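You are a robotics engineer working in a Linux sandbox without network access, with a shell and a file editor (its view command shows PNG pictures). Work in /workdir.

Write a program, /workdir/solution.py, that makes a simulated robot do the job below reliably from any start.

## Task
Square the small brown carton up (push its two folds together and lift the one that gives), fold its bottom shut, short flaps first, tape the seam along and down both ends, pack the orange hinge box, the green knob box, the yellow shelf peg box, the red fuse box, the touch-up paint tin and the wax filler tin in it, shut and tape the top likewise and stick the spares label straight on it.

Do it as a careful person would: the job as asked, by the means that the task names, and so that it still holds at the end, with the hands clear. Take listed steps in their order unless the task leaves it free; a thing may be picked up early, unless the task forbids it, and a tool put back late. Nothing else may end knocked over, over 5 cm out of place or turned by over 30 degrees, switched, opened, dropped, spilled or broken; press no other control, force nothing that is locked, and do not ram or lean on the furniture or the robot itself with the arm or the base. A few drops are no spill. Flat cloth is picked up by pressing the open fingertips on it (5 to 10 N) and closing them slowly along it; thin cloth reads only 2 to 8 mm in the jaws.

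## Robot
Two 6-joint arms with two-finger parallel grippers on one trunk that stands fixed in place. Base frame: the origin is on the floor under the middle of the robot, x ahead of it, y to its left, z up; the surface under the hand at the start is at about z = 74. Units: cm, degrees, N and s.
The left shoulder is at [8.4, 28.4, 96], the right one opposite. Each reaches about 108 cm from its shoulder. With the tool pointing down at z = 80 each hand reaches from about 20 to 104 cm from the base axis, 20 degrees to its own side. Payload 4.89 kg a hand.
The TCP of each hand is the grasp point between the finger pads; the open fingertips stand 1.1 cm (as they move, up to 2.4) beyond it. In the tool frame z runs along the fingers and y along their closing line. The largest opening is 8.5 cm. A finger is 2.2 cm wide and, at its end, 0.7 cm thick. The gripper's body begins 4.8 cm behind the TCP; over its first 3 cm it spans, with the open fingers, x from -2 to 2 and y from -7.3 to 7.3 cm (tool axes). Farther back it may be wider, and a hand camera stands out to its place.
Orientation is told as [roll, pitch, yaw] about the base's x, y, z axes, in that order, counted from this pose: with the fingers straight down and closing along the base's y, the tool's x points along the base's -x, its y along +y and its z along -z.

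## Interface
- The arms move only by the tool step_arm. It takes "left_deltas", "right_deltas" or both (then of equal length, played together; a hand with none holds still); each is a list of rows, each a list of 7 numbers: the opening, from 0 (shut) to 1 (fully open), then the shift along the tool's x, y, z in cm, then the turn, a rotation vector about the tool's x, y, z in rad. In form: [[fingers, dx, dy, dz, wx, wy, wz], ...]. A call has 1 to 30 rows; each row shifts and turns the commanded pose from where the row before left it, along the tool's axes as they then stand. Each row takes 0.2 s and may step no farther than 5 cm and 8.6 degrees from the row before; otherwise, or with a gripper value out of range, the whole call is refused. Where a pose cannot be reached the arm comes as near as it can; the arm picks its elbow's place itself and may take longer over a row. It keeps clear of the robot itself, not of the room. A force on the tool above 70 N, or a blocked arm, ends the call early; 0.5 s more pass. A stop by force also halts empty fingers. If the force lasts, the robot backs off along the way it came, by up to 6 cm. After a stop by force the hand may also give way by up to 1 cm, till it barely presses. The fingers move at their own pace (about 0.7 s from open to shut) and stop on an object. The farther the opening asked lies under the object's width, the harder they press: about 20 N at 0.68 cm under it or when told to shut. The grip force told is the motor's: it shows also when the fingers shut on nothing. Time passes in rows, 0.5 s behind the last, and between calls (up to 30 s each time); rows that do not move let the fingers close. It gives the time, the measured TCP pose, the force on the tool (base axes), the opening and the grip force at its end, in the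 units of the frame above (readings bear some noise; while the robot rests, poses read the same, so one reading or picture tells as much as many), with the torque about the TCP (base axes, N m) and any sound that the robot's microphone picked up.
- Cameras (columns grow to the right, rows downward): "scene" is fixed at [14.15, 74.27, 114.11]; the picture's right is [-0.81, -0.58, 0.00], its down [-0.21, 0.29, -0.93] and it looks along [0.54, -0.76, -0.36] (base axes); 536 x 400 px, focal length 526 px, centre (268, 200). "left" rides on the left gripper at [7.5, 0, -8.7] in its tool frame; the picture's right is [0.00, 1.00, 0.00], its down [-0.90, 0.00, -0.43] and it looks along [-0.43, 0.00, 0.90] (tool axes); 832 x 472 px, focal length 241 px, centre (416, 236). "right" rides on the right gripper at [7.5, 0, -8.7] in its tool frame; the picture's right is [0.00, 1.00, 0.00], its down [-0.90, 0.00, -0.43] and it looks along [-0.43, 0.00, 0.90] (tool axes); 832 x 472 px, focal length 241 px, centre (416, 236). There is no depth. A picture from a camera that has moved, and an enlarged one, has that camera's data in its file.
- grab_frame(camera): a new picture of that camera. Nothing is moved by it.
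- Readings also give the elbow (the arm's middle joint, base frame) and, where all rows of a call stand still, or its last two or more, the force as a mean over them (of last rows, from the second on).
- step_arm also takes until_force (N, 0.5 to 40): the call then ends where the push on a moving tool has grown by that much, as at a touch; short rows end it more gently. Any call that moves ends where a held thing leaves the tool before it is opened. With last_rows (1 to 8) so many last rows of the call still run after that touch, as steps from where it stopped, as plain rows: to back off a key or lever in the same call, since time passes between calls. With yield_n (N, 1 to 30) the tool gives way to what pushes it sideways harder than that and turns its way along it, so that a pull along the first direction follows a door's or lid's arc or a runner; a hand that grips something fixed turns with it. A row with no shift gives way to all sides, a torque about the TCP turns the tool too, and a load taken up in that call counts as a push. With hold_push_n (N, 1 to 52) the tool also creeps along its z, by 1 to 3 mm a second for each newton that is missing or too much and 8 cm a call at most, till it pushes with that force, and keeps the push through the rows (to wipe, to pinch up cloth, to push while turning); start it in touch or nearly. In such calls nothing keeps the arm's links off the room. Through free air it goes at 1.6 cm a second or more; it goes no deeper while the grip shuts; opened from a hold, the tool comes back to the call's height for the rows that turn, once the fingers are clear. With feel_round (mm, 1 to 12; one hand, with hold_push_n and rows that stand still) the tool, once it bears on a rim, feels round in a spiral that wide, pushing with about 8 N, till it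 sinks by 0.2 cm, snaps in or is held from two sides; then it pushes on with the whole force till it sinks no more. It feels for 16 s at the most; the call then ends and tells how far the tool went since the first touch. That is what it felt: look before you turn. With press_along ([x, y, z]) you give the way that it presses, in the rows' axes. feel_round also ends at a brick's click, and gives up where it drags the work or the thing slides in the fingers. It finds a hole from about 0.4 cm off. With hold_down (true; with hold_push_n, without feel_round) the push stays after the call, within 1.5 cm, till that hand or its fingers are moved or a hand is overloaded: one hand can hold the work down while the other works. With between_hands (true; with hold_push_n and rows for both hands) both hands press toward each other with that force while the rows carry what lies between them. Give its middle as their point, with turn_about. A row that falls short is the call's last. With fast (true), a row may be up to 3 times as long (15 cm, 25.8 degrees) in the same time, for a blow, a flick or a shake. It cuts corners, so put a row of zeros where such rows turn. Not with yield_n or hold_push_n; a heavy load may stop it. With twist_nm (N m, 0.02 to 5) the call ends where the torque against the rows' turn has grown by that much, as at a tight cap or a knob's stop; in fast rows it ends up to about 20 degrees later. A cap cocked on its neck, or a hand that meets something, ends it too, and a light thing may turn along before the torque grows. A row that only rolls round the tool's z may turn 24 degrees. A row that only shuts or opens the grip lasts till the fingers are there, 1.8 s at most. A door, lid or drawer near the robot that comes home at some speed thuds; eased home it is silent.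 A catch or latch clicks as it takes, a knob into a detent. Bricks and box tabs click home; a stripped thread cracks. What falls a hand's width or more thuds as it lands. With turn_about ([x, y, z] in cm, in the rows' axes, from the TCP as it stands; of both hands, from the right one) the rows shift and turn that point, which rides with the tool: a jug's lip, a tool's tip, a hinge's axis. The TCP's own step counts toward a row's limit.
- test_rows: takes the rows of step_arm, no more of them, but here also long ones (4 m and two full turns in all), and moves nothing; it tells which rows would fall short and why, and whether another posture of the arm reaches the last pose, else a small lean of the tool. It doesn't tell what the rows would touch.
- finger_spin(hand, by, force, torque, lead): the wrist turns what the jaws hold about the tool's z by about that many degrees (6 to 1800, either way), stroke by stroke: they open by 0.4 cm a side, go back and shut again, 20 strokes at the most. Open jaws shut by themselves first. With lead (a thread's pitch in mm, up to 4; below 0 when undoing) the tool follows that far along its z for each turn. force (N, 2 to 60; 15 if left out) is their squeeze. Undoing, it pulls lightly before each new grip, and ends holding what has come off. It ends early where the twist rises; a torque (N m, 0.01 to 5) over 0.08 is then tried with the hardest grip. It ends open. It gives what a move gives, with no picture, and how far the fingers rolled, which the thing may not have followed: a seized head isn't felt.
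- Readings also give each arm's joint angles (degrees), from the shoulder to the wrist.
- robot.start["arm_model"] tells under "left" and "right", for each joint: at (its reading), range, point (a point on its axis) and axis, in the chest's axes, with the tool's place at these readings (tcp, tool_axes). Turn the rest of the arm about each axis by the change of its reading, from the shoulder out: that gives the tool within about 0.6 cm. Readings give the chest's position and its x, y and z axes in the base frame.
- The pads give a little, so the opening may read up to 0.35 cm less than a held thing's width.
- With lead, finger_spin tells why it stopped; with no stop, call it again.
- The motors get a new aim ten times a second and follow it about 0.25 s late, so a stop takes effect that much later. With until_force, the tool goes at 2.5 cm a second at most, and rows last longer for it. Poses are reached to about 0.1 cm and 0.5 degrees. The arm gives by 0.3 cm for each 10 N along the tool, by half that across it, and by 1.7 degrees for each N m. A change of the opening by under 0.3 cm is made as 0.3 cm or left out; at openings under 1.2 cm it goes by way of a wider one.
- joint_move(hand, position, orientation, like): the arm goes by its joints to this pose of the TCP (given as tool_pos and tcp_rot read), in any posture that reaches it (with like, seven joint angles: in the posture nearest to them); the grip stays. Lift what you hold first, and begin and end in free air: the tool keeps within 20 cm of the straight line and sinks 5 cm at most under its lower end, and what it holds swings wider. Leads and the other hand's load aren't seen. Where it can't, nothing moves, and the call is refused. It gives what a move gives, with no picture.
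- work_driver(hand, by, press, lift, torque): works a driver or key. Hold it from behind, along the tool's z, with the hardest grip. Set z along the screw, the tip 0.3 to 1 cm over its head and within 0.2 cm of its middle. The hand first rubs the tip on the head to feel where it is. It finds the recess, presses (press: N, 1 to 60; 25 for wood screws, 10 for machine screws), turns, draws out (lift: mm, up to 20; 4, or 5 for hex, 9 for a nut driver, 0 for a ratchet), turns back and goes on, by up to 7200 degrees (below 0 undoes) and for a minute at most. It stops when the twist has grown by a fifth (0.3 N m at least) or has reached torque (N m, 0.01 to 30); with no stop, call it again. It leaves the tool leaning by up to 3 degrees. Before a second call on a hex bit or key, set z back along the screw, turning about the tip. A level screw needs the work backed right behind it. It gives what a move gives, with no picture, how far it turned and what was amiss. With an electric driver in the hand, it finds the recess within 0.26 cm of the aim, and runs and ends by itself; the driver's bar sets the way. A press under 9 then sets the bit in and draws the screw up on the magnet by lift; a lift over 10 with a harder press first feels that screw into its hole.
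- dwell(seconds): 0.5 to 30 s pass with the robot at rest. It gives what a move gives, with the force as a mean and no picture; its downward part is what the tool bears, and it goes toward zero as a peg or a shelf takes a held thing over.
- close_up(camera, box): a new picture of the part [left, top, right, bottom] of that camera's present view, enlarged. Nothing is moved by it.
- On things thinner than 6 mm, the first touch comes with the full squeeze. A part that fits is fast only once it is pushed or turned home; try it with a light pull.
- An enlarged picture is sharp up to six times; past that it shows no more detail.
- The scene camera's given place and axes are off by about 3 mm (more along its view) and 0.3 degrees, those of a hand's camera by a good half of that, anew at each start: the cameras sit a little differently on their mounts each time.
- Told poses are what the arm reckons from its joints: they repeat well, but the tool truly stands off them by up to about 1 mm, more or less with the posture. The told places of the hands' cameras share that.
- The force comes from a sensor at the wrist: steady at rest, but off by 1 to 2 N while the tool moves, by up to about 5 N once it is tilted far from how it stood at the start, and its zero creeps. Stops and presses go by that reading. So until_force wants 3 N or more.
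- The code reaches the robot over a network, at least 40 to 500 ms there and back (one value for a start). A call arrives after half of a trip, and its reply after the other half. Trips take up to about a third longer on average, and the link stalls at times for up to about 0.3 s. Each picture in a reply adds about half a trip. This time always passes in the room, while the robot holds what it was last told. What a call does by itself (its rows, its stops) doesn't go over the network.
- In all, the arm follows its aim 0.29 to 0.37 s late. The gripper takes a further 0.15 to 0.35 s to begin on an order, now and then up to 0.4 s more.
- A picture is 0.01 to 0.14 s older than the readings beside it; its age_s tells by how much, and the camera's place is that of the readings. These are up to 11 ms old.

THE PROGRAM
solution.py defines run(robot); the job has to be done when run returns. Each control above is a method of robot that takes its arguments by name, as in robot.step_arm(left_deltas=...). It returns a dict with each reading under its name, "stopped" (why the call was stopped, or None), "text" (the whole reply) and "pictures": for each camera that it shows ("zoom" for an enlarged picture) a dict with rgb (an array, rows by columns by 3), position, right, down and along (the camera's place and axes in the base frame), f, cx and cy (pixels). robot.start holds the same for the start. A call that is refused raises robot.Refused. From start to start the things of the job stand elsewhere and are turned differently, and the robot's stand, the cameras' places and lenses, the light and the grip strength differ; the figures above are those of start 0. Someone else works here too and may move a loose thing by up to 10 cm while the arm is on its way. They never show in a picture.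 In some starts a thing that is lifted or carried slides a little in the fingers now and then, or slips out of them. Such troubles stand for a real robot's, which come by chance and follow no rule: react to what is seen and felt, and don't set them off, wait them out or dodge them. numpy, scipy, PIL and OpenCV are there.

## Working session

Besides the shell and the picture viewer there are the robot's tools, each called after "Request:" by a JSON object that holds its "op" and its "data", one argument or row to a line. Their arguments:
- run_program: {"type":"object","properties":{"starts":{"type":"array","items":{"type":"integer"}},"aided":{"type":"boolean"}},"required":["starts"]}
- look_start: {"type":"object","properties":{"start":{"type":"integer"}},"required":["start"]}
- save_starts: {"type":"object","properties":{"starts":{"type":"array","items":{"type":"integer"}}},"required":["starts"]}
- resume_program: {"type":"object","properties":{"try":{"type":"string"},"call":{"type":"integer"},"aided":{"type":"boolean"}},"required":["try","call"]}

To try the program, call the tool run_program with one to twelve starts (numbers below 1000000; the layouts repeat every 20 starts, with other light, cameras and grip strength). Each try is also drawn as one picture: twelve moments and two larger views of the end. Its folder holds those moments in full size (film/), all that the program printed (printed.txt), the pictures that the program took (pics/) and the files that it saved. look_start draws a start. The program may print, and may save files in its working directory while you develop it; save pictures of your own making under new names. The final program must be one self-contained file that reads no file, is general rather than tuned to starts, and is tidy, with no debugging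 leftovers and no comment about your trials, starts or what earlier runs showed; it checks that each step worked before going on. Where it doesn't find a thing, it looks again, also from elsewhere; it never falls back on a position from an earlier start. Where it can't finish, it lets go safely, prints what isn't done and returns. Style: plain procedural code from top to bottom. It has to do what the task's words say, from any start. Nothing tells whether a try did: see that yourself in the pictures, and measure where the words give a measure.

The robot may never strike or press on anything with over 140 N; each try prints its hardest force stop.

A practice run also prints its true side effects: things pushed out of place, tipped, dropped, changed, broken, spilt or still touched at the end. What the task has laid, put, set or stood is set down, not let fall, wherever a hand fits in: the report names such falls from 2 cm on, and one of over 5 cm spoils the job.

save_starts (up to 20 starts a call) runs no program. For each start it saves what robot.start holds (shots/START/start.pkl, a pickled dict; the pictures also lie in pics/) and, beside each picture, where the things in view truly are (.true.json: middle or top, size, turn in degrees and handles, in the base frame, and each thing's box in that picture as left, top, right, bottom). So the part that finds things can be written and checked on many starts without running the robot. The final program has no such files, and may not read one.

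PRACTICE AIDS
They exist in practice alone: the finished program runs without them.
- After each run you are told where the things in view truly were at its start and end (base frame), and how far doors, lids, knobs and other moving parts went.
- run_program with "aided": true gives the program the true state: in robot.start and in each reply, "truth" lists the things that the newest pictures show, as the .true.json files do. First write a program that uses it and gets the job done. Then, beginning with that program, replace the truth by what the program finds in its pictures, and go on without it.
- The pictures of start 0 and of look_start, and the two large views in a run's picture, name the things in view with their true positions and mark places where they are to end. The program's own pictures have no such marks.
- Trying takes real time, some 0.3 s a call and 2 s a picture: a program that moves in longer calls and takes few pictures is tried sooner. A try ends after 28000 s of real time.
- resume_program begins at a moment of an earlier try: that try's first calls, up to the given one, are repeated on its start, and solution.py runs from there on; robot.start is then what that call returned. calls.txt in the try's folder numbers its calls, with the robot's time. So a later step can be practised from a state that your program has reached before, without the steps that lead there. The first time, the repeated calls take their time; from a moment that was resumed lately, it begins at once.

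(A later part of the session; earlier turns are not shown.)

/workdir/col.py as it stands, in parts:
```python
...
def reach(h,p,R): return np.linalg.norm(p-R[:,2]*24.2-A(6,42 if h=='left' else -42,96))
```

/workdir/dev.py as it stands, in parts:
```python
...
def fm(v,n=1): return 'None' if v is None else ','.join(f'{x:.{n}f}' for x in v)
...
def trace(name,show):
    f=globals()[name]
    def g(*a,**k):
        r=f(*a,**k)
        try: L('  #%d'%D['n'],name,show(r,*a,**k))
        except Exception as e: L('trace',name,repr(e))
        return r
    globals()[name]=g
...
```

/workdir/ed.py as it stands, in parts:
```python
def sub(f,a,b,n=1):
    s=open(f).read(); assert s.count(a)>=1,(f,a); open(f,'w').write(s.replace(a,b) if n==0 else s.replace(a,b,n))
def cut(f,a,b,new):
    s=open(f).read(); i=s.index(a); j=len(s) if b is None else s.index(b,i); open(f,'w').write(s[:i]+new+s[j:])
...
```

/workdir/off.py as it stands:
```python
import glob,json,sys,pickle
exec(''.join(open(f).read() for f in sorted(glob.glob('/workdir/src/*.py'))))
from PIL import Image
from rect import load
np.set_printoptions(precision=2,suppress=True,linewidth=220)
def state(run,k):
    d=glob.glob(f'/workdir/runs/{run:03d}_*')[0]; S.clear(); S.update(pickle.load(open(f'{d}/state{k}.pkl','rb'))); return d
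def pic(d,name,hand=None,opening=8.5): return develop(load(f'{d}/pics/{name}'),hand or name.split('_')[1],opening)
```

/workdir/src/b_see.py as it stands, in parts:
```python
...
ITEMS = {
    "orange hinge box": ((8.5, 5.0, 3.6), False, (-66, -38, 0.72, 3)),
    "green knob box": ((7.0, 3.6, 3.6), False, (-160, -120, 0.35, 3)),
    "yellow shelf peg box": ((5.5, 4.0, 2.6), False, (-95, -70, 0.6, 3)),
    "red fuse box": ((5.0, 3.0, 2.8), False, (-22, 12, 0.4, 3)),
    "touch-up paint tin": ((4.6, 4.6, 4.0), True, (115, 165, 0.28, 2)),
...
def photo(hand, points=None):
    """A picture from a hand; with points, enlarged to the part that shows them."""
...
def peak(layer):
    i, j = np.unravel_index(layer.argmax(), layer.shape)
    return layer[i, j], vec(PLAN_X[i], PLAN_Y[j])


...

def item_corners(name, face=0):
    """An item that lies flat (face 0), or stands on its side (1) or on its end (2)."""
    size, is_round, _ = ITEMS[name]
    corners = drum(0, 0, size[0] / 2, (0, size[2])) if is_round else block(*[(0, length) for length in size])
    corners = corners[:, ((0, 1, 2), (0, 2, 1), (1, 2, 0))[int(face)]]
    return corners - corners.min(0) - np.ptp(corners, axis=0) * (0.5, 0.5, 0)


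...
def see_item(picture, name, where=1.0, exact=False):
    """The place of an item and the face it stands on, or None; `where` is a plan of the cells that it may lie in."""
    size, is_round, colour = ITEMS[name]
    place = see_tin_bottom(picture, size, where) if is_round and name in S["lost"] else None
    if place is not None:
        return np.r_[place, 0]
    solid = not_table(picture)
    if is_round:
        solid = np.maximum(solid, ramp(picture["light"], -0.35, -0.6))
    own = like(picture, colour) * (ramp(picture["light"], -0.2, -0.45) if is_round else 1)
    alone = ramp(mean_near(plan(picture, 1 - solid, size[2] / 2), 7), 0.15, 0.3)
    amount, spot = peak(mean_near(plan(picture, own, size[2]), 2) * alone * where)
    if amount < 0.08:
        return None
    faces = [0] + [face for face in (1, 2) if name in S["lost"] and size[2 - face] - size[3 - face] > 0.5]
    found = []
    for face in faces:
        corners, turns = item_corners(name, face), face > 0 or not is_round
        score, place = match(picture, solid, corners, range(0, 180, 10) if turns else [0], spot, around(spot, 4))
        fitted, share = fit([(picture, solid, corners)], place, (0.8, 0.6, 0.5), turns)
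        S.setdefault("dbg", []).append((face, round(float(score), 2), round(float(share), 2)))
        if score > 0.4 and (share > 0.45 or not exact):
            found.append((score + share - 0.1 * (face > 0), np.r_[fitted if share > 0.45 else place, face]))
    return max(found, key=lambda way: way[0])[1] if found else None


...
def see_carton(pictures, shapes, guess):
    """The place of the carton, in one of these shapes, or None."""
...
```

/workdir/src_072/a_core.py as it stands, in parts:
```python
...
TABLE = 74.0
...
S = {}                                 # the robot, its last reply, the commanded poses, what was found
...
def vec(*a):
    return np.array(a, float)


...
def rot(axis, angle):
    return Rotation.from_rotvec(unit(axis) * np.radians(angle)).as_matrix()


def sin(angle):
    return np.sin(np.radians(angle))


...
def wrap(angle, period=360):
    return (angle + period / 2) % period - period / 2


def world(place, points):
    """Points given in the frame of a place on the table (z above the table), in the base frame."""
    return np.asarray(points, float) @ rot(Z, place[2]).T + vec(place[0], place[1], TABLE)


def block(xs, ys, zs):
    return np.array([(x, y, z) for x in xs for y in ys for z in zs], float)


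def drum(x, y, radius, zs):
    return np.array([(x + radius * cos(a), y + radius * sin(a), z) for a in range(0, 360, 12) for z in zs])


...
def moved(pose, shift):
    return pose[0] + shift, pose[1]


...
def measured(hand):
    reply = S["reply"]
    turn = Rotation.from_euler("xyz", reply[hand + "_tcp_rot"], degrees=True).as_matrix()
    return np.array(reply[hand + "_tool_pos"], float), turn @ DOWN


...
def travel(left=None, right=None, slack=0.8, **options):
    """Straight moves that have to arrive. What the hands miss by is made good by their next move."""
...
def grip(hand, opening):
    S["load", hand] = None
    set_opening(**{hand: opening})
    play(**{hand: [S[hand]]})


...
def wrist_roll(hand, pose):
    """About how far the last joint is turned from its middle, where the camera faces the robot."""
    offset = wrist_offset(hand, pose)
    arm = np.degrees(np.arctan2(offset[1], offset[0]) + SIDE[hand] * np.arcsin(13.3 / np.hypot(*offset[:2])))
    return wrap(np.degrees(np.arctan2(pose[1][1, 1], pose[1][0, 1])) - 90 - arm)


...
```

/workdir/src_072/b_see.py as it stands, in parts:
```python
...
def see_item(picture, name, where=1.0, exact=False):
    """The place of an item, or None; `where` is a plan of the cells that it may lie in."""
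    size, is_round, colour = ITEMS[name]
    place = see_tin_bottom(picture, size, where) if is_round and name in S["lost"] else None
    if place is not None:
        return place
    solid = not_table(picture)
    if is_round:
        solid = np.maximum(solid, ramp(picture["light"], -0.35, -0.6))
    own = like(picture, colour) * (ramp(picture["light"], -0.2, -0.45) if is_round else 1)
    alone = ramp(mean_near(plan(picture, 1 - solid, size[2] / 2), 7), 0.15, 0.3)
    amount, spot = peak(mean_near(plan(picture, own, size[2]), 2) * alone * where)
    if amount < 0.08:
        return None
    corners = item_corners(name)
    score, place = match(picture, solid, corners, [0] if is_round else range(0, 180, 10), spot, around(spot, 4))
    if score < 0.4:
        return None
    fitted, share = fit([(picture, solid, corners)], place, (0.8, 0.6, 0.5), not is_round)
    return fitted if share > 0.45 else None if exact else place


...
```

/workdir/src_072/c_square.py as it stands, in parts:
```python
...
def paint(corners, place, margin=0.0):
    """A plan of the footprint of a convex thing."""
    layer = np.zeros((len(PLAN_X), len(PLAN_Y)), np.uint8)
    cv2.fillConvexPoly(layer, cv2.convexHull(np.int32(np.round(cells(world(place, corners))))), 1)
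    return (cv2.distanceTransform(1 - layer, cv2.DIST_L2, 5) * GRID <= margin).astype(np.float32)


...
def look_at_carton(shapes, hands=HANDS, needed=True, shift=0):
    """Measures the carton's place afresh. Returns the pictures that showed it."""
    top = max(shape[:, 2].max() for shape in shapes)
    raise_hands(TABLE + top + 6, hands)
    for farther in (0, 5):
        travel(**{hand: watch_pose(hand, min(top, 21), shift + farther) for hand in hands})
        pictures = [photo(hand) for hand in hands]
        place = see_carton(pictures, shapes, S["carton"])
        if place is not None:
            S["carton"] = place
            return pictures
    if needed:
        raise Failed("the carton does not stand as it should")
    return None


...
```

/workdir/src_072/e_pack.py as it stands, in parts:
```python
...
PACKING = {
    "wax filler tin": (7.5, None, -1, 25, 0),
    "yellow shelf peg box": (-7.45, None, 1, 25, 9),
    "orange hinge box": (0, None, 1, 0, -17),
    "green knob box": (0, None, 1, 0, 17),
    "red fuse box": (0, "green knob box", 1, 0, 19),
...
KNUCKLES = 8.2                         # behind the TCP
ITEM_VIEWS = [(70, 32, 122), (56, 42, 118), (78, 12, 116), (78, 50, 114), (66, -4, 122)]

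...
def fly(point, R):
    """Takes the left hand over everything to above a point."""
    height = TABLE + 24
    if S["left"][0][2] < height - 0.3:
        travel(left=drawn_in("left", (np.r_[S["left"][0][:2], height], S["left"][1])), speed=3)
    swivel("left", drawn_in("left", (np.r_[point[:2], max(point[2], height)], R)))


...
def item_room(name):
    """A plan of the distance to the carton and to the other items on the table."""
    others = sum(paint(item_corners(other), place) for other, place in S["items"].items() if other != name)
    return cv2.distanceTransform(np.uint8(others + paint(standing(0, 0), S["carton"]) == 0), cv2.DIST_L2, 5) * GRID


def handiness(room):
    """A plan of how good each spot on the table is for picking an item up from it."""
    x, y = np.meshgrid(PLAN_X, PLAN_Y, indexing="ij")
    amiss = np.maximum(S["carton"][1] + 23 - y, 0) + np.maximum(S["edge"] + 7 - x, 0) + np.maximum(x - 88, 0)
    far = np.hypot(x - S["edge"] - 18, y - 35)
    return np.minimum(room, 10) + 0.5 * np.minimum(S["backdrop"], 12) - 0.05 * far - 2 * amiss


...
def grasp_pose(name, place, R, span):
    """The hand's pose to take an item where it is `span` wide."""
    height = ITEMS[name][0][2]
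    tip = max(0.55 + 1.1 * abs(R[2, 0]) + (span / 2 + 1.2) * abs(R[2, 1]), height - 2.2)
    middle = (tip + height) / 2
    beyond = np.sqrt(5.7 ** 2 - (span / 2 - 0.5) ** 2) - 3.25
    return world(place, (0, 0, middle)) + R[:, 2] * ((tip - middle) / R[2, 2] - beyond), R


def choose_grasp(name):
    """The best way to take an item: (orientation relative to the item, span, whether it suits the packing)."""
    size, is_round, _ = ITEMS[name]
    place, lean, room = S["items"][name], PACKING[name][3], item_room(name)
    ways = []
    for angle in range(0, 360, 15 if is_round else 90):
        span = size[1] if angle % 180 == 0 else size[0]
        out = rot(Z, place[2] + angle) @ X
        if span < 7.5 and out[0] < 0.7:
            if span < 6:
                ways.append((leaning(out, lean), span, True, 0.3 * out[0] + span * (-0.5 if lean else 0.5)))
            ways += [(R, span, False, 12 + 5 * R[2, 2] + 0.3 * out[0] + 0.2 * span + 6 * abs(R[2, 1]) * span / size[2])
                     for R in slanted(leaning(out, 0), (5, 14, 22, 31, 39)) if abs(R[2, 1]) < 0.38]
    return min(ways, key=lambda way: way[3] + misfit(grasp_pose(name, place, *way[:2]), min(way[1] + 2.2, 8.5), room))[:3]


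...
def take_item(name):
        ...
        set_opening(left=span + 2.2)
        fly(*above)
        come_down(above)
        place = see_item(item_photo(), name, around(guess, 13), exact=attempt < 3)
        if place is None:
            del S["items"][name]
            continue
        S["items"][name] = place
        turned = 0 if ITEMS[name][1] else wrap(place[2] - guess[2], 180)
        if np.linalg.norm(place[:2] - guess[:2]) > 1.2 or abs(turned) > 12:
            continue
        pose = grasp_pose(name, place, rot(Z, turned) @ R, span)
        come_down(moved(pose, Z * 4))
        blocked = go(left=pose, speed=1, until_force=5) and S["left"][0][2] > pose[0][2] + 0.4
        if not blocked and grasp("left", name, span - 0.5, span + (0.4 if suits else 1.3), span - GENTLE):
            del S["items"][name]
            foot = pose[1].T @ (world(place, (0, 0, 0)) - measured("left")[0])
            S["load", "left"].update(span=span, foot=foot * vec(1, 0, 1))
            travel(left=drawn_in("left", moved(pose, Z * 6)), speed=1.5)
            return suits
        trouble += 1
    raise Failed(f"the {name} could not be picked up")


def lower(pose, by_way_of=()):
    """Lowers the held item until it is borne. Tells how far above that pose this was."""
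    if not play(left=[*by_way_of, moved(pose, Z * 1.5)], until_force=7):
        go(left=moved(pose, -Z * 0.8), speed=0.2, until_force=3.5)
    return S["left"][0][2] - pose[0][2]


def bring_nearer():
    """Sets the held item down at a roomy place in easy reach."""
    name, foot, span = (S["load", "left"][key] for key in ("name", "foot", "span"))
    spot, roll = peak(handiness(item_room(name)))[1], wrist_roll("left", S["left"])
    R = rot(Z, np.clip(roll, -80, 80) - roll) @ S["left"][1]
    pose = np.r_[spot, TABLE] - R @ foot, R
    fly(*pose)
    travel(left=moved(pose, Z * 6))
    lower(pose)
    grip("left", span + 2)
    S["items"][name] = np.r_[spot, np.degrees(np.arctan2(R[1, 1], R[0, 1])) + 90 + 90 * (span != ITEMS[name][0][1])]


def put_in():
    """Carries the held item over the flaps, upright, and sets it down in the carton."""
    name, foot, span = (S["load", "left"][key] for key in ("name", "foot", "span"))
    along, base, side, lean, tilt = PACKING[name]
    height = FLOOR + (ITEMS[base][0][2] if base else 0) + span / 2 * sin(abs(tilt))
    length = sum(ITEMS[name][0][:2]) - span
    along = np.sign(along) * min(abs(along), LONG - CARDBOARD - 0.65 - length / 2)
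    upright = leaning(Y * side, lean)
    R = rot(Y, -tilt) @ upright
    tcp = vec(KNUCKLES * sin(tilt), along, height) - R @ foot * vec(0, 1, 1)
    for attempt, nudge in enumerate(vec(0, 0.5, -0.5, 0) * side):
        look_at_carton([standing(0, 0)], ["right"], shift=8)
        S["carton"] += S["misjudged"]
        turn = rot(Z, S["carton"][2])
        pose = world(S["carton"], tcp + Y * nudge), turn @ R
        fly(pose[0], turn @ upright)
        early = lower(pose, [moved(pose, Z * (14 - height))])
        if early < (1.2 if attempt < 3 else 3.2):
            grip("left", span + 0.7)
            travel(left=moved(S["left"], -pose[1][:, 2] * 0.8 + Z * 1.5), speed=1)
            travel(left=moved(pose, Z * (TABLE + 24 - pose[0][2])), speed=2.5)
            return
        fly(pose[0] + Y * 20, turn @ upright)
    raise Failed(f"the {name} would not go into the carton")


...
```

```bash
cd /workdir && cat src/f_label.py src/z_run.py; cat hooks.py; cat mk.py; cat tmp_exp.py
```

```text
# ---------------------------------------------------------------- the label

PINCH = 1.4                            # how far the fingertips reach over the label's free end
LAY_PITCH = 42
LAY_DROOP = LAY_PITCH + 8              # the label's slope as it hangs from the fingers
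LABEL_ACROSS = -3.5                    # its place on the near long flap


def pinch_pose(tip, heading, pitch):
    """The fingers one above the other, pointing along a heading and down by `pitch`, their shut tips at that point."""
    R = rot(Z, heading) @ rot(Y, pitch - 90) @ DOWN @ rot(Z, 90)
    return tip - R[:, 2] * 2.35, R


def pinch_label():
    """Takes the label by the end that stands off the dispenser and peels it upward."""
    raise_hands(TABLE + 26, ["right"])
    set_opening(right=8.5)
    for height in (14, 22, 30):
        travel(right=(world(S["label"], (0, 0, DISPENSER + height)), rot(Z, S["label"][2]) @ rot(Y, -15) @ DOWN))
        place = see_label(photo("right"), where=around(S["label"], 14))
        if place is not None:
            break
    else:
        raise Failed("the label was not found")
    moved_by = np.linalg.norm(place[:2] - S["label"][:2])
    S["label"] = place
    if moved_by > 3:
        return False
    ahead = rot(Z, place[2]) @ X
    pose = pinch_pose(world(place, (PINCH - LABEL[0] / 2, 0, DISPENSER + 0.3)), place[2], 30)
    set_opening(right=2.6)
    travel(right=moved(pose, Z * 9 - ahead * 4))
    travel(right=moved(pose, -ahead * 4))
    if go(right=pose, speed=0.8, until_force=4):
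        travel(right=moved(pose, -ahead * 5))
        return False
    grip("right", 0)
    travel(right=moved(pose, Z * 4), speed=0.5)
    travel(right=moved(pose, Z * 18), speed=2)
    return True


def hand_over_label(along, up, lean=35):
    """The left fingertips over the label's place."""
    R = leaning(rot(Z, S["carton"][2]) @ Y, lean)
    return world(S["carton"], (LABEL_ACROSS, along, shut_top() + up + 1.1 * sin(lean))) - R[:, 2] * 2.35, R


def hang_label():
    """Holds the label square over its place, its far end 4 cm up. Returns that pose, or None if no label is held."""
    heading = S["carton"][2] + 90
    axes = rot(Z, heading) @ rot(Y, LAY_DROOP)
    far_end = world(S["carton"], (LABEL_ACROSS, LABEL[0] / 2, shut_top() + 4))
    middle = far_end - axes[:, 0] * LABEL[0] / 2
    pose = pinch_pose(far_end - axes[:, 0] * (LABEL[0] - PINCH), heading, LAY_PITCH)
    set_opening(left=8.5)
    travel(left=hand_over_label(13, 15), right=moved(pose, Z * 3), speed=2.5, turn=6)
    for attempt in range(3):
        travel(right=pose, speed=1)
        S["reply"] = S["robot"].dwell(seconds=0.6)
        picture = photo("left", middle + block((-8, 8), (-8, 8), (0,)) @ axes.T)
        picture.update({key: axes.T @ picture[key] for key in ("right", "down", "along")},
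                       position=axes.T @ (picture["position"] - middle) + Z * TABLE)
        off, share = fit([(picture, white(picture), label_paper(0))], (0, 0, 0), (2.0, 1.2, 0.6, 0.4))
        if share < 0.35:
            return None
        turn = rot(axes[:, 2], -off[2])
        pose = middle + turn @ (pose[0] - middle - axes[:, :2] @ off[:2]), turn @ pose[1]
        if np.hypot(*off[:2]) < 0.6 and abs(off[2]) < 3:
            break
    return pose


def press_label(along):
    """The left fingertips come down on the label and stay there."""
    travel(left=hand_over_label(along, 1.2))
    go(left=hand_over_label(along, -0.8), speed=0.25, until_force=3)
    go(left=moved(S["left"], -Z * 0.35), speed=0.3)


def stick_label():
    for attempt in range(5):
        look_at_carton([standing()])
        hanging = hang_label() if pinch_label() else None
        if hanging is not None:
            break
    else:
        raise Failed("the label could not be picked up")
    along, length = rot(Z, S["carton"][2]) @ Y, LABEL[0] - PINCH
    arc = [moved(hanging, along * length * (cos(LAY_DROOP) - cos(a)) + Z * (length * (sin(a) - sin(LAY_DROOP)) - 4))
           for a in np.linspace(LAY_DROOP, 9, 14)]
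    travel(right=arc[0], speed=0.8)
    set_opening(left=0)
    play(right=arc)
    travel(left=hand_over_label(6, 4))
    press_label(3.6)
    travel(left=hand_over_label(3.6, 1.2))
    press_label(1.5)
    grip("right", 1.7)
    go(right=moved(arc[-1], -along * 3.5), speed=0.3)
    travel(right=moved(arc[-1], Z * 10 - along * 14), speed=2)
    travel(left=hand_over_label(1.5, 1.2))
    for opening in (0, 3.6):
        set_opening(left=opening)
        for spot in (4.2, 2.5, 0.8, -0.9, -2.6, -4.2):
            press_label(spot)
            travel(left=hand_over_label(spot, 1.2))
    set_opening(left=8.5, right=8.5)
    pictures = look_at_carton([standing()])
    goal = np.r_[world(S["carton"], (LABEL_ACROSS, 0, 0))[:2], S["carton"][2] + 90]
    for picture in pictures:
        place = see_label(picture, shut_top(), goal[2] + np.arange(-28, 29, 7), around(goal, 8))
        if place is not None and np.linalg.norm(place[:2] - goal[:2]) < 2.5 and abs(wrap(place[2] - goal[2])) < 5:
            return
    raise Failed("the label does not lie straight on the carton")

# ---------------------------------------------------------------- the job

# What to do, and how often it may be begun.
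STEPS = [
    ("find the things", survey, 2),
    ("square the carton up", square_up, 2),
    ("stand it bottom up", stand_bottom_up, 1),
    ("fold the bottom shut", fold_flaps, 2),
    ("tape the bottom", tape_seam, 8),
    ("stand it upright", turn_upright, 1),
    ("pack it", pack, 10),
    ("fold the top shut", fold_flaps, 2),
    ("tape the top", tape_seam, 8),
    ("stick the label on", stick_label, 1),
]


def let_go():
    """Sets down whatever the hands hold and takes them clear."""
    for hand in HANDS:
        S[hand] = measured(hand)
    if S["load", "right"]:
        go(right=moved(S["right"], 3 * (Z - Y)), speed=1, until_force=15)
    raise_hands(TABLE + 32)
    for hand, put_away in (("right", put_gun_back), ("left", bring_nearer)):
        if S["load", hand] and tried(put_away) and S["load", hand]:
            go(**{hand: moved(S[hand], Z * (TABLE - S[hand][0][2]))}, speed=1.5, until_force=6)
            grip(hand, 6.5)
    raise_hands(TABLE + 36)
    for hand in HANDS:
        grip(hand, 8.5)
        swivel(hand, (vec(60, 4 + 28 * SIDE[hand], TABLE + 38), DOWN))


def tried(step):
    """Runs a step. Returns what went wrong, if anything did."""
    try:
        step()
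    except (Failed, S["robot"].Refused) as trouble:
        return str(trouble)
    return None


def run(robot):
    begin(robot)
    for number, (name, step, tries) in enumerate(STEPS):
        for attempt in range(tries):
            trouble = tried(step)
            if trouble is None:
                break
            print(f"Trouble at the step '{name}': {trouble}.")
            tried(let_go)
        else:
            print("Not done: " + "; ".join(name for name, _, _ in STEPS[number:]) + ".")
            return
    tried(let_go)
    print("The carton is packed, taped and labelled.")
    if not S["gun in place"]:
        print("Not done: the tape gun is not back in its place.")
def hooks():
    def titem(n):
        t=D['truth'].get(n); return '' if not t else f"true {fm(t['centre'])} y{t['yaw']:.0f} t{t['tilt']:.0f}"
    def inside():
        c=D['truth'].get('c'); out=[]
        for n in ITEMS:
            t=D['truth'].get(n)
            if t and n in D['fresh']:
                l=(np.array(t['centre'])-world(S['carton'],(0,0,0)))@rot(Z,S['carton'][2])
                if abs(l[0])<9 and abs(l[1])<12: out.append(f"{n[:3]} {fm(l)} y{t['yaw']:.0f} t{t['tilt']:.0f}")
        return ' | '.join(out)
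    D['inside']=inside
    def err(r,n):
        t=D['truth'].get(n)
        return 'None' if r is None else fm(r) if not t else 't%.0f err '%t['tilt']+fm(r-vec(*t['centre'][:2],r[2]-wrap(r[2]-t['yaw'],180)*(not ITEMS[n][1])),2)
    trace('see_item',lambda r,p,n,*a,**k:n[:3]+' '+err(r,n))
    trace('take_item',lambda r,n:f"{n[:3]} span {S['load','left']['span']} w {width('left'):.2f} o {S['opening','left']:.2f} F {grip_force('left'):.0f} suits {r}")
    trace('drag_item',lambda r,n:n[:3]+' to '+fm(measured('left')[0])+' F '+fm(force('left')))
    trace('lower',lambda r,*p:'%.2f F %s'%(r,fm(force('left'))))
    trace('put_in',lambda r:(str(photo('left') and inside()) if len(S['packed'])==5 or VERB else ''))
    trace('see_flat',lambda r,*a:fm(r,2))
    trace('see_gun',lambda r,*a:fm(r[0],1)+f" {r[1]}"+' true '+' '.join(str(D['truth'].get('blue tape gun',{}).get(k)) for k in('handles','yaw','tilt')))
    trace('see_label',lambda r,*a,**k:fm(r,2)+' true '+str({k:D['truth'].get('spares label',{}).get(k) for k in('centre','yaw')}))
    trace('see_carton',lambda r,*a:fm(r,2)+(' CMOVED' if r is not None and np.linalg.norm(r[:2]-a[2][:2])>1.5 else '')+' '+true_carton())
    trace('roomier_place',lambda r:fm(r-S['flat'])+' edge %.1f'%S['edge'])
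    trace('work_place',lambda r:fm(r)+' room %.1f'%on_plan(S["room"],r[None])[0])
    if VERB: trace('squeeze',lambda r,a:'%.1f'%r)
    trace('carry',lambda r,*a,**k:str(r))
    if VERB:
        g=globals()['play']
        def play_(left=None,right=None,**k):
            r=g(left,right,**k); F={h:force(h) for h in HANDS}
            if max(np.linalg.norm(f) for f in F.values())>3 and S.get('loud',1): L('    #%d'%D['n'],*[f"{h[0]} {fm(measured(h)[0]) if p is not None else ''} F {fm(F[h])}" for h,p in zip(HANDS,(left,right)) if p is not None or np.linalg.norm(F[h])>6])
            return r
        globals()['play']=play_
    trace('tape_stroke',lambda r:'roller '+fm(S['roller']-GUN_ROLLER+GUN_GRIP,2)+str(snap('tape') if VERB else ''))
    trace('fold_long_flaps',lambda r,*a:str(r)+D.get('felt','')+str(snap('long') if VERB else '')+flaps())
    pb=play_both
    def pb_(path,**k):
        if len(path)==9: D['felt']=' felt '+fm([np.linalg.norm(force(h)) for h in HANDS])+' '
        return pb(path,**k)
    globals()['play_both']=pb_
    trace('hold_shut',lambda r:fm(force('left'))+' z %.2f'%(S['left'][0][2]-hold_pose(0)[0][2]))
    trace('take_gun',lambda r,**k:'w %.2f F %.0f'%(width('right'),grip_force('right')))
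    trace('sight_gun',lambda r:f"{r} lean {S['gun lean']:.1f} "+str({k:D['truth'].get('blue tape gun',{}).get(k) for k in('tilt',)}))
    def tl():
        t=D['truth'].get('spares label'); return t and f"true label {fm((np.array(t['centre'])-world(S['carton'],(0,0,0)))@rot(Z,S['carton'][2]),2)} y{t['yaw']-S['carton'][2]:.1f} t{t['tilt']} z{t['foot_top_z']}"
    f0=fit
    def fit_(parts,place,*a,**k):
        r=f0(parts,place,*a,**k)
        if len(a) and a[0]==(2.0,1.2,0.6,0.4): L('  #%d hang'%D['n'],fm(r[0],2),'share %.2f'%r[1],tl())
        return r
    globals()['fit']=fit_
    trace('pinch_label',lambda r:f"{r} w {width('right')}")
    trace('stick_label',lambda r:tl())
    if VERB: trace('press_label',lambda r,a:fm(force('left'))+str(snap('lab',world(S['carton'],(-3,0,11)),9) if D.setdefault('pl',[]).append(1) or len(D['pl']) in(1,2,3) else '')+tl())
    for n in('drag_gun','tip_gun_over','hang_gun','lay_gun_down','tidy_gun'): trace(n,lambda r,*a:'w %.1f F %.0f'%(width('right'),grip_force('right')))
    trace('tape_shows',lambda r,*a:r)
"""mk.py final | mk.py LAST [FIRST RUN[_N],RUN.. [@CALL]] [v] [x] -> solution.py   (x: append tmp_exp.py)"""
import numpy as np,sys,glob,pickle,base64,zlib,os
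src=''.join(open(f).read() for f in sorted(glob.glob('/workdir/src/*.py')))
a=[x for x in sys.argv[1:] if x not in('v','x') and x[0]!='@']; at=[int(x[1:]) for x in sys.argv if x[0]=='@']
if a[0]!='final':
    st=''; first=0
    if len(a)>1:
        first=int(a[1][0]); tag=a[1][1:] or first; ss=[]
        for r in a[2].split(','):
          r=r.split('_')
          for d in glob.glob(f'/workdir/runs/{int(r[0]):03d}_start'+(r[1] if r[1:] else '*')):
            if not os.path.exists(f'{d}/state{tag}.pkl'): continue
            s=pickle.load(open(f'{d}/state{tag}.pkl','rb'))
            if at: s={k:v for k,v in s.items() if k not in('left','right') and k[0]!='opening'}; s['n']=at[0]
            s['packed']=set(s.get('packed',())); s['lost']=s['lost'] if isinstance(s['lost'],dict) else {k:np.zeros(3) for k in s['lost']}
            if 'gun' in s: s['gun']=s['gun'][:3]; s['gun home']=s.get('gun home',s['gun'])[:3]
            s.setdefault('gun in place','tape gun' not in s['lost'])
            for k in('room','backdrop'):
                if k in s: s[k]=(s[k]*4).round()/4
            ss.append(s); print('resume',d[9:],'call',s['n'])
        st=base64.b64encode(zlib.compress(pickle.dumps(ss))).decode()
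    src+=open('/workdir/dev.py').read()+open('/workdir/hooks.py').read()+f"\nFIRST={first}; LAST={a[0]}; VERB={'v' in sys.argv}; STATE='{st}'\n"
    if 'x' in sys.argv: src+=open('/workdir/tmp_exp.py').read()
open('/workdir/solution.py','w').write(src); compile(src,'s','exec')

_rng=np.random.default_rng(); _ga=Spy.__getattr__
def _getattr(s,k):
    f=_ga(s,k)
    if k!='step_arm': return f
    def g(**kw):
        ld=S['load','left']
        if ld and 'left_deltas' in kw and 'until_force' not in kw and ld['name'] not in D.setdefault('dropped',set()):
            pl=D.setdefault('plan',{}).setdefault(ld['name'],dict(gap=_rng.uniform(1,9),rows=_rng.integers(2,16) if _rng.random()<.35 else 999))
            p,R=measured('left'); rows=kw['left_deltas']
            for i,r in enumerate(rows):
                p=p+R@r[1:4]; R=R@Rotation.from_rotvec(r[4:]).as_matrix(); pl['rows']-=1
                gap=box_gap(S['carton'],(WIDE,LONG,99),p[None])
                if pl['rows']<0 or gap<pl['gap']+4.5:
                    d=np.array(r[1:4]); k_=np.clip((gap-pl['gap'])/max(np.linalg.norm(d),.1),0,1)
                    kw['left_deltas']=rows[:i+1]+[[r[0],*(d*k_).tolist(),0,0,0]]+[[1,0,0,0,0,0,0]]*3; D['dropped'].add(ld['name'])
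                    L('  #%d RIG drop'%D['n'],ld['name'],fm(p),'gap %.1f'%gap); break
        return f(**kw)
    return g
Spy.__getattr__=_getattr
_take=take_item
def take_item(name):
    try: return _take(name)
    except Failed as e:
        if 'could not be picked' in str(e):
            D['np',name]=D.get(('np',name),0)+1
            if D['np',name]>1: L('  GAVE UP',name,D['truth'].get(name,{}).get('centre')); S['packed'].add(name)
        raise
STEPS[6]=('pack it',pack,20)
```

```bash
cd /workdir && cat t1.py; echo ------; cat t2.py; echo ------; cat ed.py; echo -----; cat dev.py
```

```text
from off import *
import off
def prep(d):
    S.clear(); S.update(items={},packed=set(),lost={})
    off.overview=lambda sh:[pic(d,sorted(glob.glob(f'{d}/pics/00[3-9]_{h}.json'))[0].split('/')[-1][:-5]) for h in HANDS]
    survey(); S['work']=work_place(); S['carton']=S['work'].copy(); S['middle']=SHUT_MIDDLE
def ip(d,n,opening=8.5):
    off.photo=lambda hand,points=None: pic(d,n,opening=opening)
    return item_photo()
if __name__=='__main__':
    d='runs/069_start104'; prep(d)
    for n,(u,v) in (('320_left',(452,209)),('323_left',(412,262)),('325_left',(555,187)),('327_left',(371,192))):
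        p=ip(d,n); print(n,[round(float(p[k][v-2:v+3,u-2:u+3].mean()),2) for k in('hue','saturation','light','off table')])
    d='runs/069_start113'; prep(d)
    S['carton']=see_carton([pic(d,'396_left'),pic(d,'397_right')],[standing(0,0)],S['carton']); print(S['carton'])
    for n,o in (('401_left',8.5),('403_left',8.5),('407_left',5.2),('412_left',5.2),('416_left',8.5),('418_left',8.5),('421_left',5.2),('425_left',5.2),('430_left',5.2),('435_left',5.2)):
        p=ip(d,n,o); pl=see_item(p,'red fuse box'); print(n,pl,see_item(p,'red fuse box',exact=True) is not None)
        if pl is not None:
            S['items']={'red fuse box':pl}; R,span,suits=choose_grasp('red fuse box'); pose=grasp_pose('red fuse box',pl,R,span)
            print('    ',R[:,2],R[:,0],span,suits,round(misfit(pose,span+2.2,item_room('red fuse box')),1),round(carton_gap(hand_outline(pose,span+2.2)),1))
------
from t1 import *
import json,os,re
ab={n[:3]:n for n in ITEMS}
for d in sorted(glob.glob('runs/072_start*')):
    prep(d)
    pics=sorted(glob.glob(d+'/pics/*.json'),key=lambda f:int(os.path.basename(f).split('_')[0]))[3:]
    calls=[int(l.split()[0]) for l in open(d+'/calls.txt') if l.split()[3] in('grab_frame','close_up')]
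    P=dict(zip(calls,pics)); cnt={}
    for l in open(d+'/log.txt'):
        m=re.match(r'\s*#(\d+) see_carton ([-\d.,]+) ',l)
        if m: S['carton']=vec(*eval(m[2]))
        m=re.search(r"the (.*) slipped",l)
        if m and m[1] in ITEMS: S['lost'][m[1]]=1
        m=re.match(r'\s*#(\d+) see_item (\w+) t(\d+) err (\S+)',l)
        if m and ab[m[2]] in S['lost']:
            cnt[m[2]]=cnt.get(m[2],0)+1
            if cnt[m[2]]>(8 if abs(int(m[3])-90)<10 else 3): continue
            f=P[int(m[1])]; z=json.load(open(f))['position'][2]
            p=ip(d,os.path.basename(f)[:-5],8.5 if z>104 else 5.5); S['dbg']=[]
            pl=see_item(p,ab[m[2]],(S["backdrop"] > 1.5) * (PLAN_Y > S["gun"][1]),True)
            t=abs(int(m[3])-90)<10; r=None if pl is None else int(pl[3])
            near=len(S['dbg'])>1 and max(a+b for f_,a,b in S['dbg'][1:])>S['dbg'][0][1]+S['dbg'][0][2]-.05
            if t or r!=0 or near: print(d[-2:],m[1],m[2],'t'+m[3],'z%.0f'%z,'->',r,S['dbg'])
    print(d[-2:],sum(cnt.values()),'looks',flush=True)
------
def sub(f,a,b,n=1):
    s=open(f).read(); assert s.count(a)>=1,(f,a); open(f,'w').write(s.replace(a,b) if n==0 else s.replace(a,b,n))
def cut(f,a,b,new):
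    s=open(f).read(); i=s.index(a); j=len(s) if b is None else s.index(b,i); open(f,'w').write(s[:i]+new+s[j:])
A,B,C,Dd,Ee,Ff,Zz=('/workdir/src/'+x for x in('a_core.py','b_see.py','c_square.py','d_close.py','e_pack.py','f_label.py','z_run.py'))
-----

# ======== DEV ========
import pickle,base64,time,traceback,zlib
from PIL import Image
np.set_printoptions(precision=2,suppress=True,linewidth=200)
_log=open('log.txt','w'); D={'n':0,'truth':{},'t0':time.time(),'q':{}}
def L(*a): _log.write(' '.join(str(x) for x in a)+'\n'); _log.flush()
def fm(v,n=1): return 'None' if v is None else ','.join(f'{x:.{n}f}' for x in v)
LIMS=np.array([[-170,170],[-95,112],[-999,999],[2,164],[-66,273],[-170,170],[-175,175]])
class Spy:
    def __init__(s,r): s.r=r; s.start=r.start; s.Refused=r.Refused; s.note(r.start)
    def note(s,r):
        for t in r.get('truth') or []:
            n=t['name'].replace('small brown carton','c'); o=D['truth'].get(n)
            if o and (n in ITEMS or n in('blue tape gun','label dispenser','carton leaflet')) and abs(t['centre'][2]-o['centre'][2])<.3 and np.linalg.norm(np.subtract(t['centre'],o['centre']))>1 and t['centre'][2]<(90 if 'leaf' in n else 78) and ('carton' not in S or np.linalg.norm(np.subtract(t['centre'][:2],S['carton'][:2]))>12): L('   #%d MOVED'%D['n'],n,o['centre'],t['centre'])
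        for t in r.get('truth') or []: D['truth'][t['name'].replace('small brown carton','c')]=t
        D['fresh']=[t['name'].replace('small brown carton','c') for t in r.get('truth') or []] or D.get('fresh',[])
        for h in HANDS:
            q=r.get(h+'_joint angles')
            if q:
                m=np.minimum(q-LIMS[:,0],LIMS[:,1]-q); m[5]=min(m[5],abs(q[5])); j=m.argmin()
                if m[j]<D['q'].get(h,(99,))[0]: D['q'][h]=(round(float(m[j])),f'j{j}',D['n'])
    def __getattr__(s,k):
        def f(**kw):
            r=getattr(s.r,k)(**kw); D['n']+=1; s.note(r)
            if r.get('stopped') and (VERB or not('until_force' in kw and 'changed' in r['stopped'] or 'left the tool' in r['stopped'])): L('   #%d stop:'%D['n'],r['stopped'][:60])
            if 'left the tool' in (r.get('stopped') or '') and any(S['load',h] and h+' hand' in r['stopped'] for h in HANDS): L('   #%d SLIP'%D['n'],*[fm(r[h+'_tool_pos'])+' w %.2f F %.0f'%(r[h+'_width'],r[h+'_gripper_force']) for h in HANDS if S['load',h]])
            if 'left_width' in r: D['w']={h:r[h+'_width'] for h in HANDS}
            t=r.get('text','')
            for line in t.split('\n'):
                if line.lower().startswith('sound') or 'thud' in line: L('   #%d'%D['n'],line[:90])
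            if k=='step_arm' and not r.get('stopped'):
                for h in HANDS:
                    if h+'_deltas' in kw:
                        e=np.linalg.norm(np.array(r[h+'_tool_pos'])-S[h][0]); F=np.linalg.norm(r[h+'_force'])
                        if e>.6+F*.035 or F>30: L('   #%d %s off %.2f F %s'%(D['n'],h,e,fm(r[h+'_force'])))
            return r
        return f
def flaps(): return ' '.join(f"{''.join(w[0] for w in n.split()[1:])}={t['now']:.0f}" for n,t in D['truth'].items() if 'now' in t and n in D['fresh'])
def true_carton():
    t=D['truth'].get('c')
    return '' if t is None else f"true c {fm(t['centre'])} y{t['yaw']} t{t['tilt']} "+flaps()
def trace(name,show):
    f=globals()[name]
    def g(*a,**k):
        r=f(*a,**k)
        try: L('  #%d'%D['n'],name,show(r,*a,**k))
        except Exception as e: L('trace',name,repr(e))
        return r
    globals()[name]=g
def snap(n,at=None,half=16):
    rb=S['robot']; p=D.get('scene') or rb.grab_frame(camera='scene')['pictures']['scene']; D['scene']=p
    if at is None: at=world(S['carton'],(0,0,10))
    u=project(p,at); w=half*p['f']/np.linalg.norm(at-p['position'])
    r=rb.close_up(camera='scene',box=[int(x) for x in(max(0,u[0]-w*1.34),max(0,u[1]-w),min(536,u[0]+w*1.34),min(400,u[1]+w))])
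    if n: Image.fromarray(r['pictures']['zoom']['rgb']).save(f"s{D['n']:04d}{n}.png")
_run=run
def save(k): pickle.dump({**{k:v for k,v in S.items() if k not in('robot','reply')},'n':D['n']},open(f'state{k}.pkl','wb'))
def mark(t):
    L(f"== {t} (call {D['n']}, clock {S['reply']['clock']:.0f}, real {time.time()-D['t0']:.0f})",D['q'] if any(v[0]<10 for v in D['q'].values()) else ''); D['q']={}
def run(robot):
    b=begin
    def begin_(r):
        b(r)
        if STATE:
            st=min(pickle.loads(zlib.decompress(base64.b64decode(STATE))),key=lambda s:sum(np.linalg.norm(s.get(h,S[h])[0]-S[h][0]) for h in HANDS)); D['n']=st.pop('n'); S.update(st)
    globals()['begin']=begin_
    hooks()
    def wrapped(i,name,step):
        def f():
            if i not in D: save(i)
            D[i]=1; mark(f'{i} {name}')
            try: step()
            except Exception as e:
                L('FAILED #%d'%D['n'],repr(e) if isinstance(e,Failed) else traceback.format_exc()[-900:]); save('F%d'%D['n']); raise
            if i==LAST: save(i+1)
        return f
    STEPS[:]=[(n,wrapped(i,n,s),t) for i,(n,s,t) in enumerate(STEPS) if FIRST<=i<=LAST]
    _run(Spy(robot)); mark('end')
```

```bash
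cd /workdir && cat > p1.py <<'EOF'
from ed import *
sub(C,'''        pictures = [photo(hand) for hand in hands]
        place = see_carton(pictures, shapes, S["carton"])
        if place is not None:
            S["carton"] = place
            return pictures
''','''        for part in (None, world(S["carton"], shapes[0] * 1.4)):
            pictures = [photo(hand, part) for hand in hands]
            place = see_carton(pictures, shapes, S["carton"])
            if place is not None:
                S["carton"] = place
                return pictures
''')
sub(B,'''def item_corners(name, face=0):
    """An item that lies flat (face 0), or stands on its side (1) or on its end (2)."""
    size, is_round, _ = ITEMS[name]
    corners = drum(0, 0, size[0] / 2, (0, size[2])) if is_round else block(*[(0, length) for length in size])
    corners = corners[:, ((0, 1, 2), (0, 2, 1), (1, 2, 0))[int(face)]]
    return corners - corners.min(0) - np.ptp(corners, axis=0) * (0.5, 0.5, 0)
''','''# An item lies flat (face 0) or, after a fall, may stand on its side (1) or on its end (2). Its place has the face added.
FACES = ([0, 1, 2], [0, 2, 1], [1, 2, 0])


def item_size(name, face):
    return vec(*ITEMS[name][0])[FACES[int(face)]]


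def item_corners(name, face):
    size, is_round, _ = ITEMS[name]
    corners = drum(size[0] / 2, size[1] / 2, size[0] / 2, (0, size[2])) if is_round else block(*zip((0, 0, 0), size))
    return corners[:, FACES[int(face)]] - item_size(name, face) * (0.5, 0.5, 0)
''')
sub(B,'''"""The place of an item and the face it stands on, or None; `where` is a plan of the cells that it may lie in."""''','''"""The place of an item, or None; `where` is a plan of the cells that it may lie in."""''')
sub(B,'''0.1 * (face > 0)''','''0.15 * (face > 0)''')
sub(Ee,'paint(item_corners(other), place)','paint(item_corners(other, place[3]), place)')
sub(Ee,'''    height = ITEMS[name][0][2]
    tip =''','''    height = item_size(name, place[3])[2]
    tip =''')
sub(Ee,'''    size, is_round, _ = ITEMS[name]
    place, lean, room = S["items"][name], PACKING[name][3], item_room(name)
    ways = []
    for angle in range(0, 360, 15 if is_round else 90):
''','''    place, lean, room = S["items"][name], PACKING[name][3], item_room(name)
    size, ways = item_size(name, place[3]), []
    for angle in range(0, 360, 180 if place[3] else 15 if ITEMS[name][1] else 90):
''')
sub(Ee,'''            if span < 6:
''','''            if span < 6 and not place[3]:
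''')
sub(Ee,'''        turned = 0 if ITEMS[name][1] else wrap(place[2] - guess[2], 180)
        if np.linalg.norm(place[:2] - guess[:2]) > 1.2 or abs(turned) > 12:
''','''        turned = wrap(place[2] - guess[2], 180)
        if np.linalg.norm(place[:2] - guess[:2]) > 1.2 or abs(turned) > 12 or place[3] != guess[3]:
''')
sub(Ee,'''update(span=span, foot=foot * vec(1, 0, 1))''','''update(span=span, foot=foot * vec(1, 0, 1), face=place[3])''')
cut(Ee,'def bring_nearer():','def put_in():','''def bring_nearer():
    """Sets the held item down at a roomy place in easy reach. One taken from a narrow face is laid over."""
    name, foot, span, face = (S["load", "left"][key] for key in ("name", "foot", "span", "face"))
    spot, roll, R = peak(handiness(item_room(name)))[1], wrist_roll("left", S["left"]), S["left"][1]
    if face:
        R = rot(X, -LAY_OVER) @ rot(Z, np.degrees(np.arctan2(R[0, 1], R[1, 1]))) @ R
        pose = np.r_[spot, TABLE + span / 2 * sin(LAY_OVER)] - Y * 4 - R @ foot, R
    else:
        R = rot(Z, np.clip(roll, -80, 80) - roll) @ R
        pose = np.r_[spot, TABLE] - R @ foot, R
    fly(*pose)
    travel(left=moved(pose, Z * 6))
    lower(pose)
    grip("left", span + (0.8 if face else 2))
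    if face:
        travel(left=moved(S["left"], -R[:, 2] * 4), speed=0.4)
    else:
        heading = np.degrees(np.arctan2(R[1, 1], R[0, 1])) + 90 + 90 * (span != ITEMS[name][0][1])
        S["items"][name] = np.r_[spot, 0 if ITEMS[name][1] else heading, 0]


''')
sub(Ee,'''ITEM_VIEWS =''','''LAY_OVER = 50                          # a tilt from which an item goes on to lie flat
ITEM_VIEWS =''')
sub('hooks.py',"'t%.0f err '%t['tilt']+fm(r-vec(*t['centre'][:2],r[2]-wrap(r[2]-t['yaw'],180)*(not ITEMS[n][1])),2)","'t%.0f err '%t['tilt']+fm(r[:3]-vec(*t['centre'][:2],r[2]-wrap(r[2]-t['yaw'],180)*(not ITEMS[n][1])),2)+(' FACE%d'%r[3] if r[3] else '')")
sub('hooks.py',"    trace('lower',","    trace('bring_nearer',lambda r:fm(measured('left')[0]))\n    trace('lower',")
EOF
python3 p1.py && sed -n 200,245p src/b_see.py && time python3 t2.py
```

```text
def item_corners(name, face):
    size, is_round, _ = ITEMS[name]
    corners = drum(size[0] / 2, size[1] / 2, size[0] / 2, (0, size[2])) if is_round else block(*zip((0, 0, 0), size))
    return corners[:, FACES[int(face)]] - item_size(name, face) * (0.5, 0.5, 0)


def see_tin_bottom(picture, size, where):
    """The place of a tin that lies upside down, a disc of even grey, or None."""
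    grey = ramp(picture["saturation"], 0.14, 0.1) * ramp(np.abs(picture["light"] - 0.05), 0.5, 0.4)
    bare, light = plan(picture, grey, size[2]), plan(picture, picture["light"], size[2])
    even = mean_near(light ** 2, 1.6) - mean_near(light, 1.6) ** 2 < 0.05 ** 2
    discs = (mean_near(bare, 2) - 1.5 * mean_near(bare, 4.5)) * even * where
    for attempt in range(3):
        amount, spot = peak(discs)
        place, share = fit([(picture, grey, drum(0, 0, size[0] / 2, size[2:]))], np.r_[spot, 0], (0.8, 0.6, 0.5), False)
        if amount > 0.25 and share > 0.6:
            return place
        discs *= 1 - around(spot, 4)
    return None


def see_item(picture, name, where=1.0, exact=False):
    """The place of an item, or None; `where` is a plan of the cells that it may lie in."""
    size, is_round, colour = ITEMS[name]
    place = see_tin_bottom(picture, size, where) if is_round and name in S["lost"] else None
    if place is not None:
        return np.r_[place, 0]
    solid = not_table(picture)
    if is_round:
        solid = np.maximum(solid, ramp(picture["light"], -0.35, -0.6))
    own = like(picture, colour) * (ramp(picture["light"], -0.2, -0.45) if is_round else 1)
    alone = ramp(mean_near(plan(picture, 1 - solid, size[2] / 2), 7), 0.15, 0.3)
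    amount, spot = peak(mean_near(plan(picture, own, size[2]), 2) * alone * where)
    if amount < 0.08:
        return None
    faces = [0] + [face for face in (1, 2) if name in S["lost"] and size[2 - face] - size[3 - face] > 0.5]
    found = []
    for face in faces:
        corners, turns = item_corners(name, face), face > 0 or not is_round
        score, place = match(picture, solid, corners, range(0, 180, 10) if turns else [0], spot, around(spot, 4))
        fitted, share = fit([(picture, solid, corners)], place, (0.8, 0.6, 0.5), turns)
        S.setdefault("dbg", []).append((face, round(float(score), 2), round(float(share), 2)))
        if score > 0.4 and (share > 0.45 or not exact):
            found.append((score + share - 0.15 * (face > 0), np.r_[fitted if share > 0.45 else place, face]))
20 15 looks
21 327 yel t0 z130 -> 1 [(0, 0.77, 0.62), (1, 0.72, 0.87), (2, 0.82, 0.72)]
21 337 yel t0 z95 -> 0 [(0, 0.83, 0.63), (1, 0.76, 0.45), (2, 0.79, 0.7)]
21 392 ora t90 z126 -> 1 [(0, 0.7, 0.67), (1, 0.76, 0.99), (2, 0.75, 0.75)]
21 395 ora t90 z95 -> 1 [(0, 0.64, 0.7), (1, 0.79, 1.0), (2, 0.69, 0.65)]
21 405 ora t90 z95 -> 1 [(0, 0.63, 0.68), (1, 0.79, 1.0), (2, 0.7, 0.64)]
21 414 ora t90 z107 -> 1 [(0, 0.67, 0.74), (1, 0.8, 0.96), (2, 0.77, 0.78)]
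21 422 ora t90 z130 -> 1 [(0, 0.79, 0.74), (1, 0.85, 1.0), (2, 0.8, 0.77)]
21 425 ora t90 z95 -> 1 [(0, 0.71, 0.72), (1, 0.84, 1.0), (2, 0.74, 0.82)]
21 435 ora t90 z95 -> 1 [(0, 0.73, 0.7), (1, 0.83, 1.0), (2, 0.72, 0.65)]
21 444 ora t90 z107 -> 1 [(0, 0.76, 0.74), (1, 0.88, 1.0), (2, 0.79, 0.78)]
21 51 looks
23 502 yel t90 z130 -> 2 [(0, 0.55, 0.67), (1, 0.64, 0.62), (2, 0.61, 0.8)]
23 504 yel t90 z107 -> None [(0, 0.68, 0.23), (1, 0.73, 0.29), (2, 0.73, 0.25)]
23 512 yel t90 z130 -> 2 [(0, 0.73, 0.55), (1, 0.68, 0.44), (2, 0.78, 0.81)]
23 515 yel t90 z91 -> 2 [(0, 0.62, 0.53), (1, 0.64, 0.38), (2, 0.67, 0.75)]
23 519 yel t90 z91 -> 2 [(0, 0.68, 0.5), (1, 0.62, 0.42), (2, 0.74, 0.8)]
23 15 looks
24 284 wax t0 z91 -> 0 [(0, 0.83, 0.81), (1, 0.8, 0.85)]
24 18 looks
26 21 looks
27 13 looks
29 554 tou t0 z90 -> 0 [(0, 0.69, 0.52), (1, 0.72, 0.54)]
29 21 looks
31 348 wax t91 z130 -> 1 [(0, 0.75, 0.69), (1, 0.84, 0.92)]
31 351 wax t91 z91 -> 0 [(0, 0.8, 0.7), (1, 0.82, 0.72)]
31 18 looks
33 457 red t90 z130 -> 0 [(0, 0.88, 0.82), (2, 0.78, 0.7)]
33 460 red t90 z92 -> 0 [(0, 0.78, 0.78), (2, 0.76, 0.6)]
33 474 red t90 z95 -> 0 [(0, 0.92, 1.0), (2, 0.84, 0.73)]
33 15 looks
35 424 gre t90 z130 -> 0 [(0, 0.86, 0.94), (2, 0.65, 0.47)]
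35 427 gre t90 z92 -> 2 [(0, 0.77, 0.64), (2, 0.82, 0.85)]
35 442 gre t90 z95 -> 0 [(0, 0.92, 1.0), (2, 0.75, 0.78)]
35 496 red t90 z130 -> 0 [(0, 0.81, 0.99), (2, 0.75, 0.67)]
35 499 red t90 z90 -> 0 [(0, 0.86, 0.94), (2, 0.68, 0.37)]
35 514 red t90 z95 -> 0 [(0, 0.93, 1.0), (2, 0.83, 0.8)]
35 16 looks
37 430 gre t0 z90 -> 0 [(0, 0.79, 0.67), (2, 0.79, 0.78)]
37 527 tou t0 z126 -> 0 [(0, 0.64, 0.75), (1, 0.64, 0.78)]
37 16 looks
38 12 looks
real	1m4.934s
user	1m5.048s
sys	0m0.412s
```

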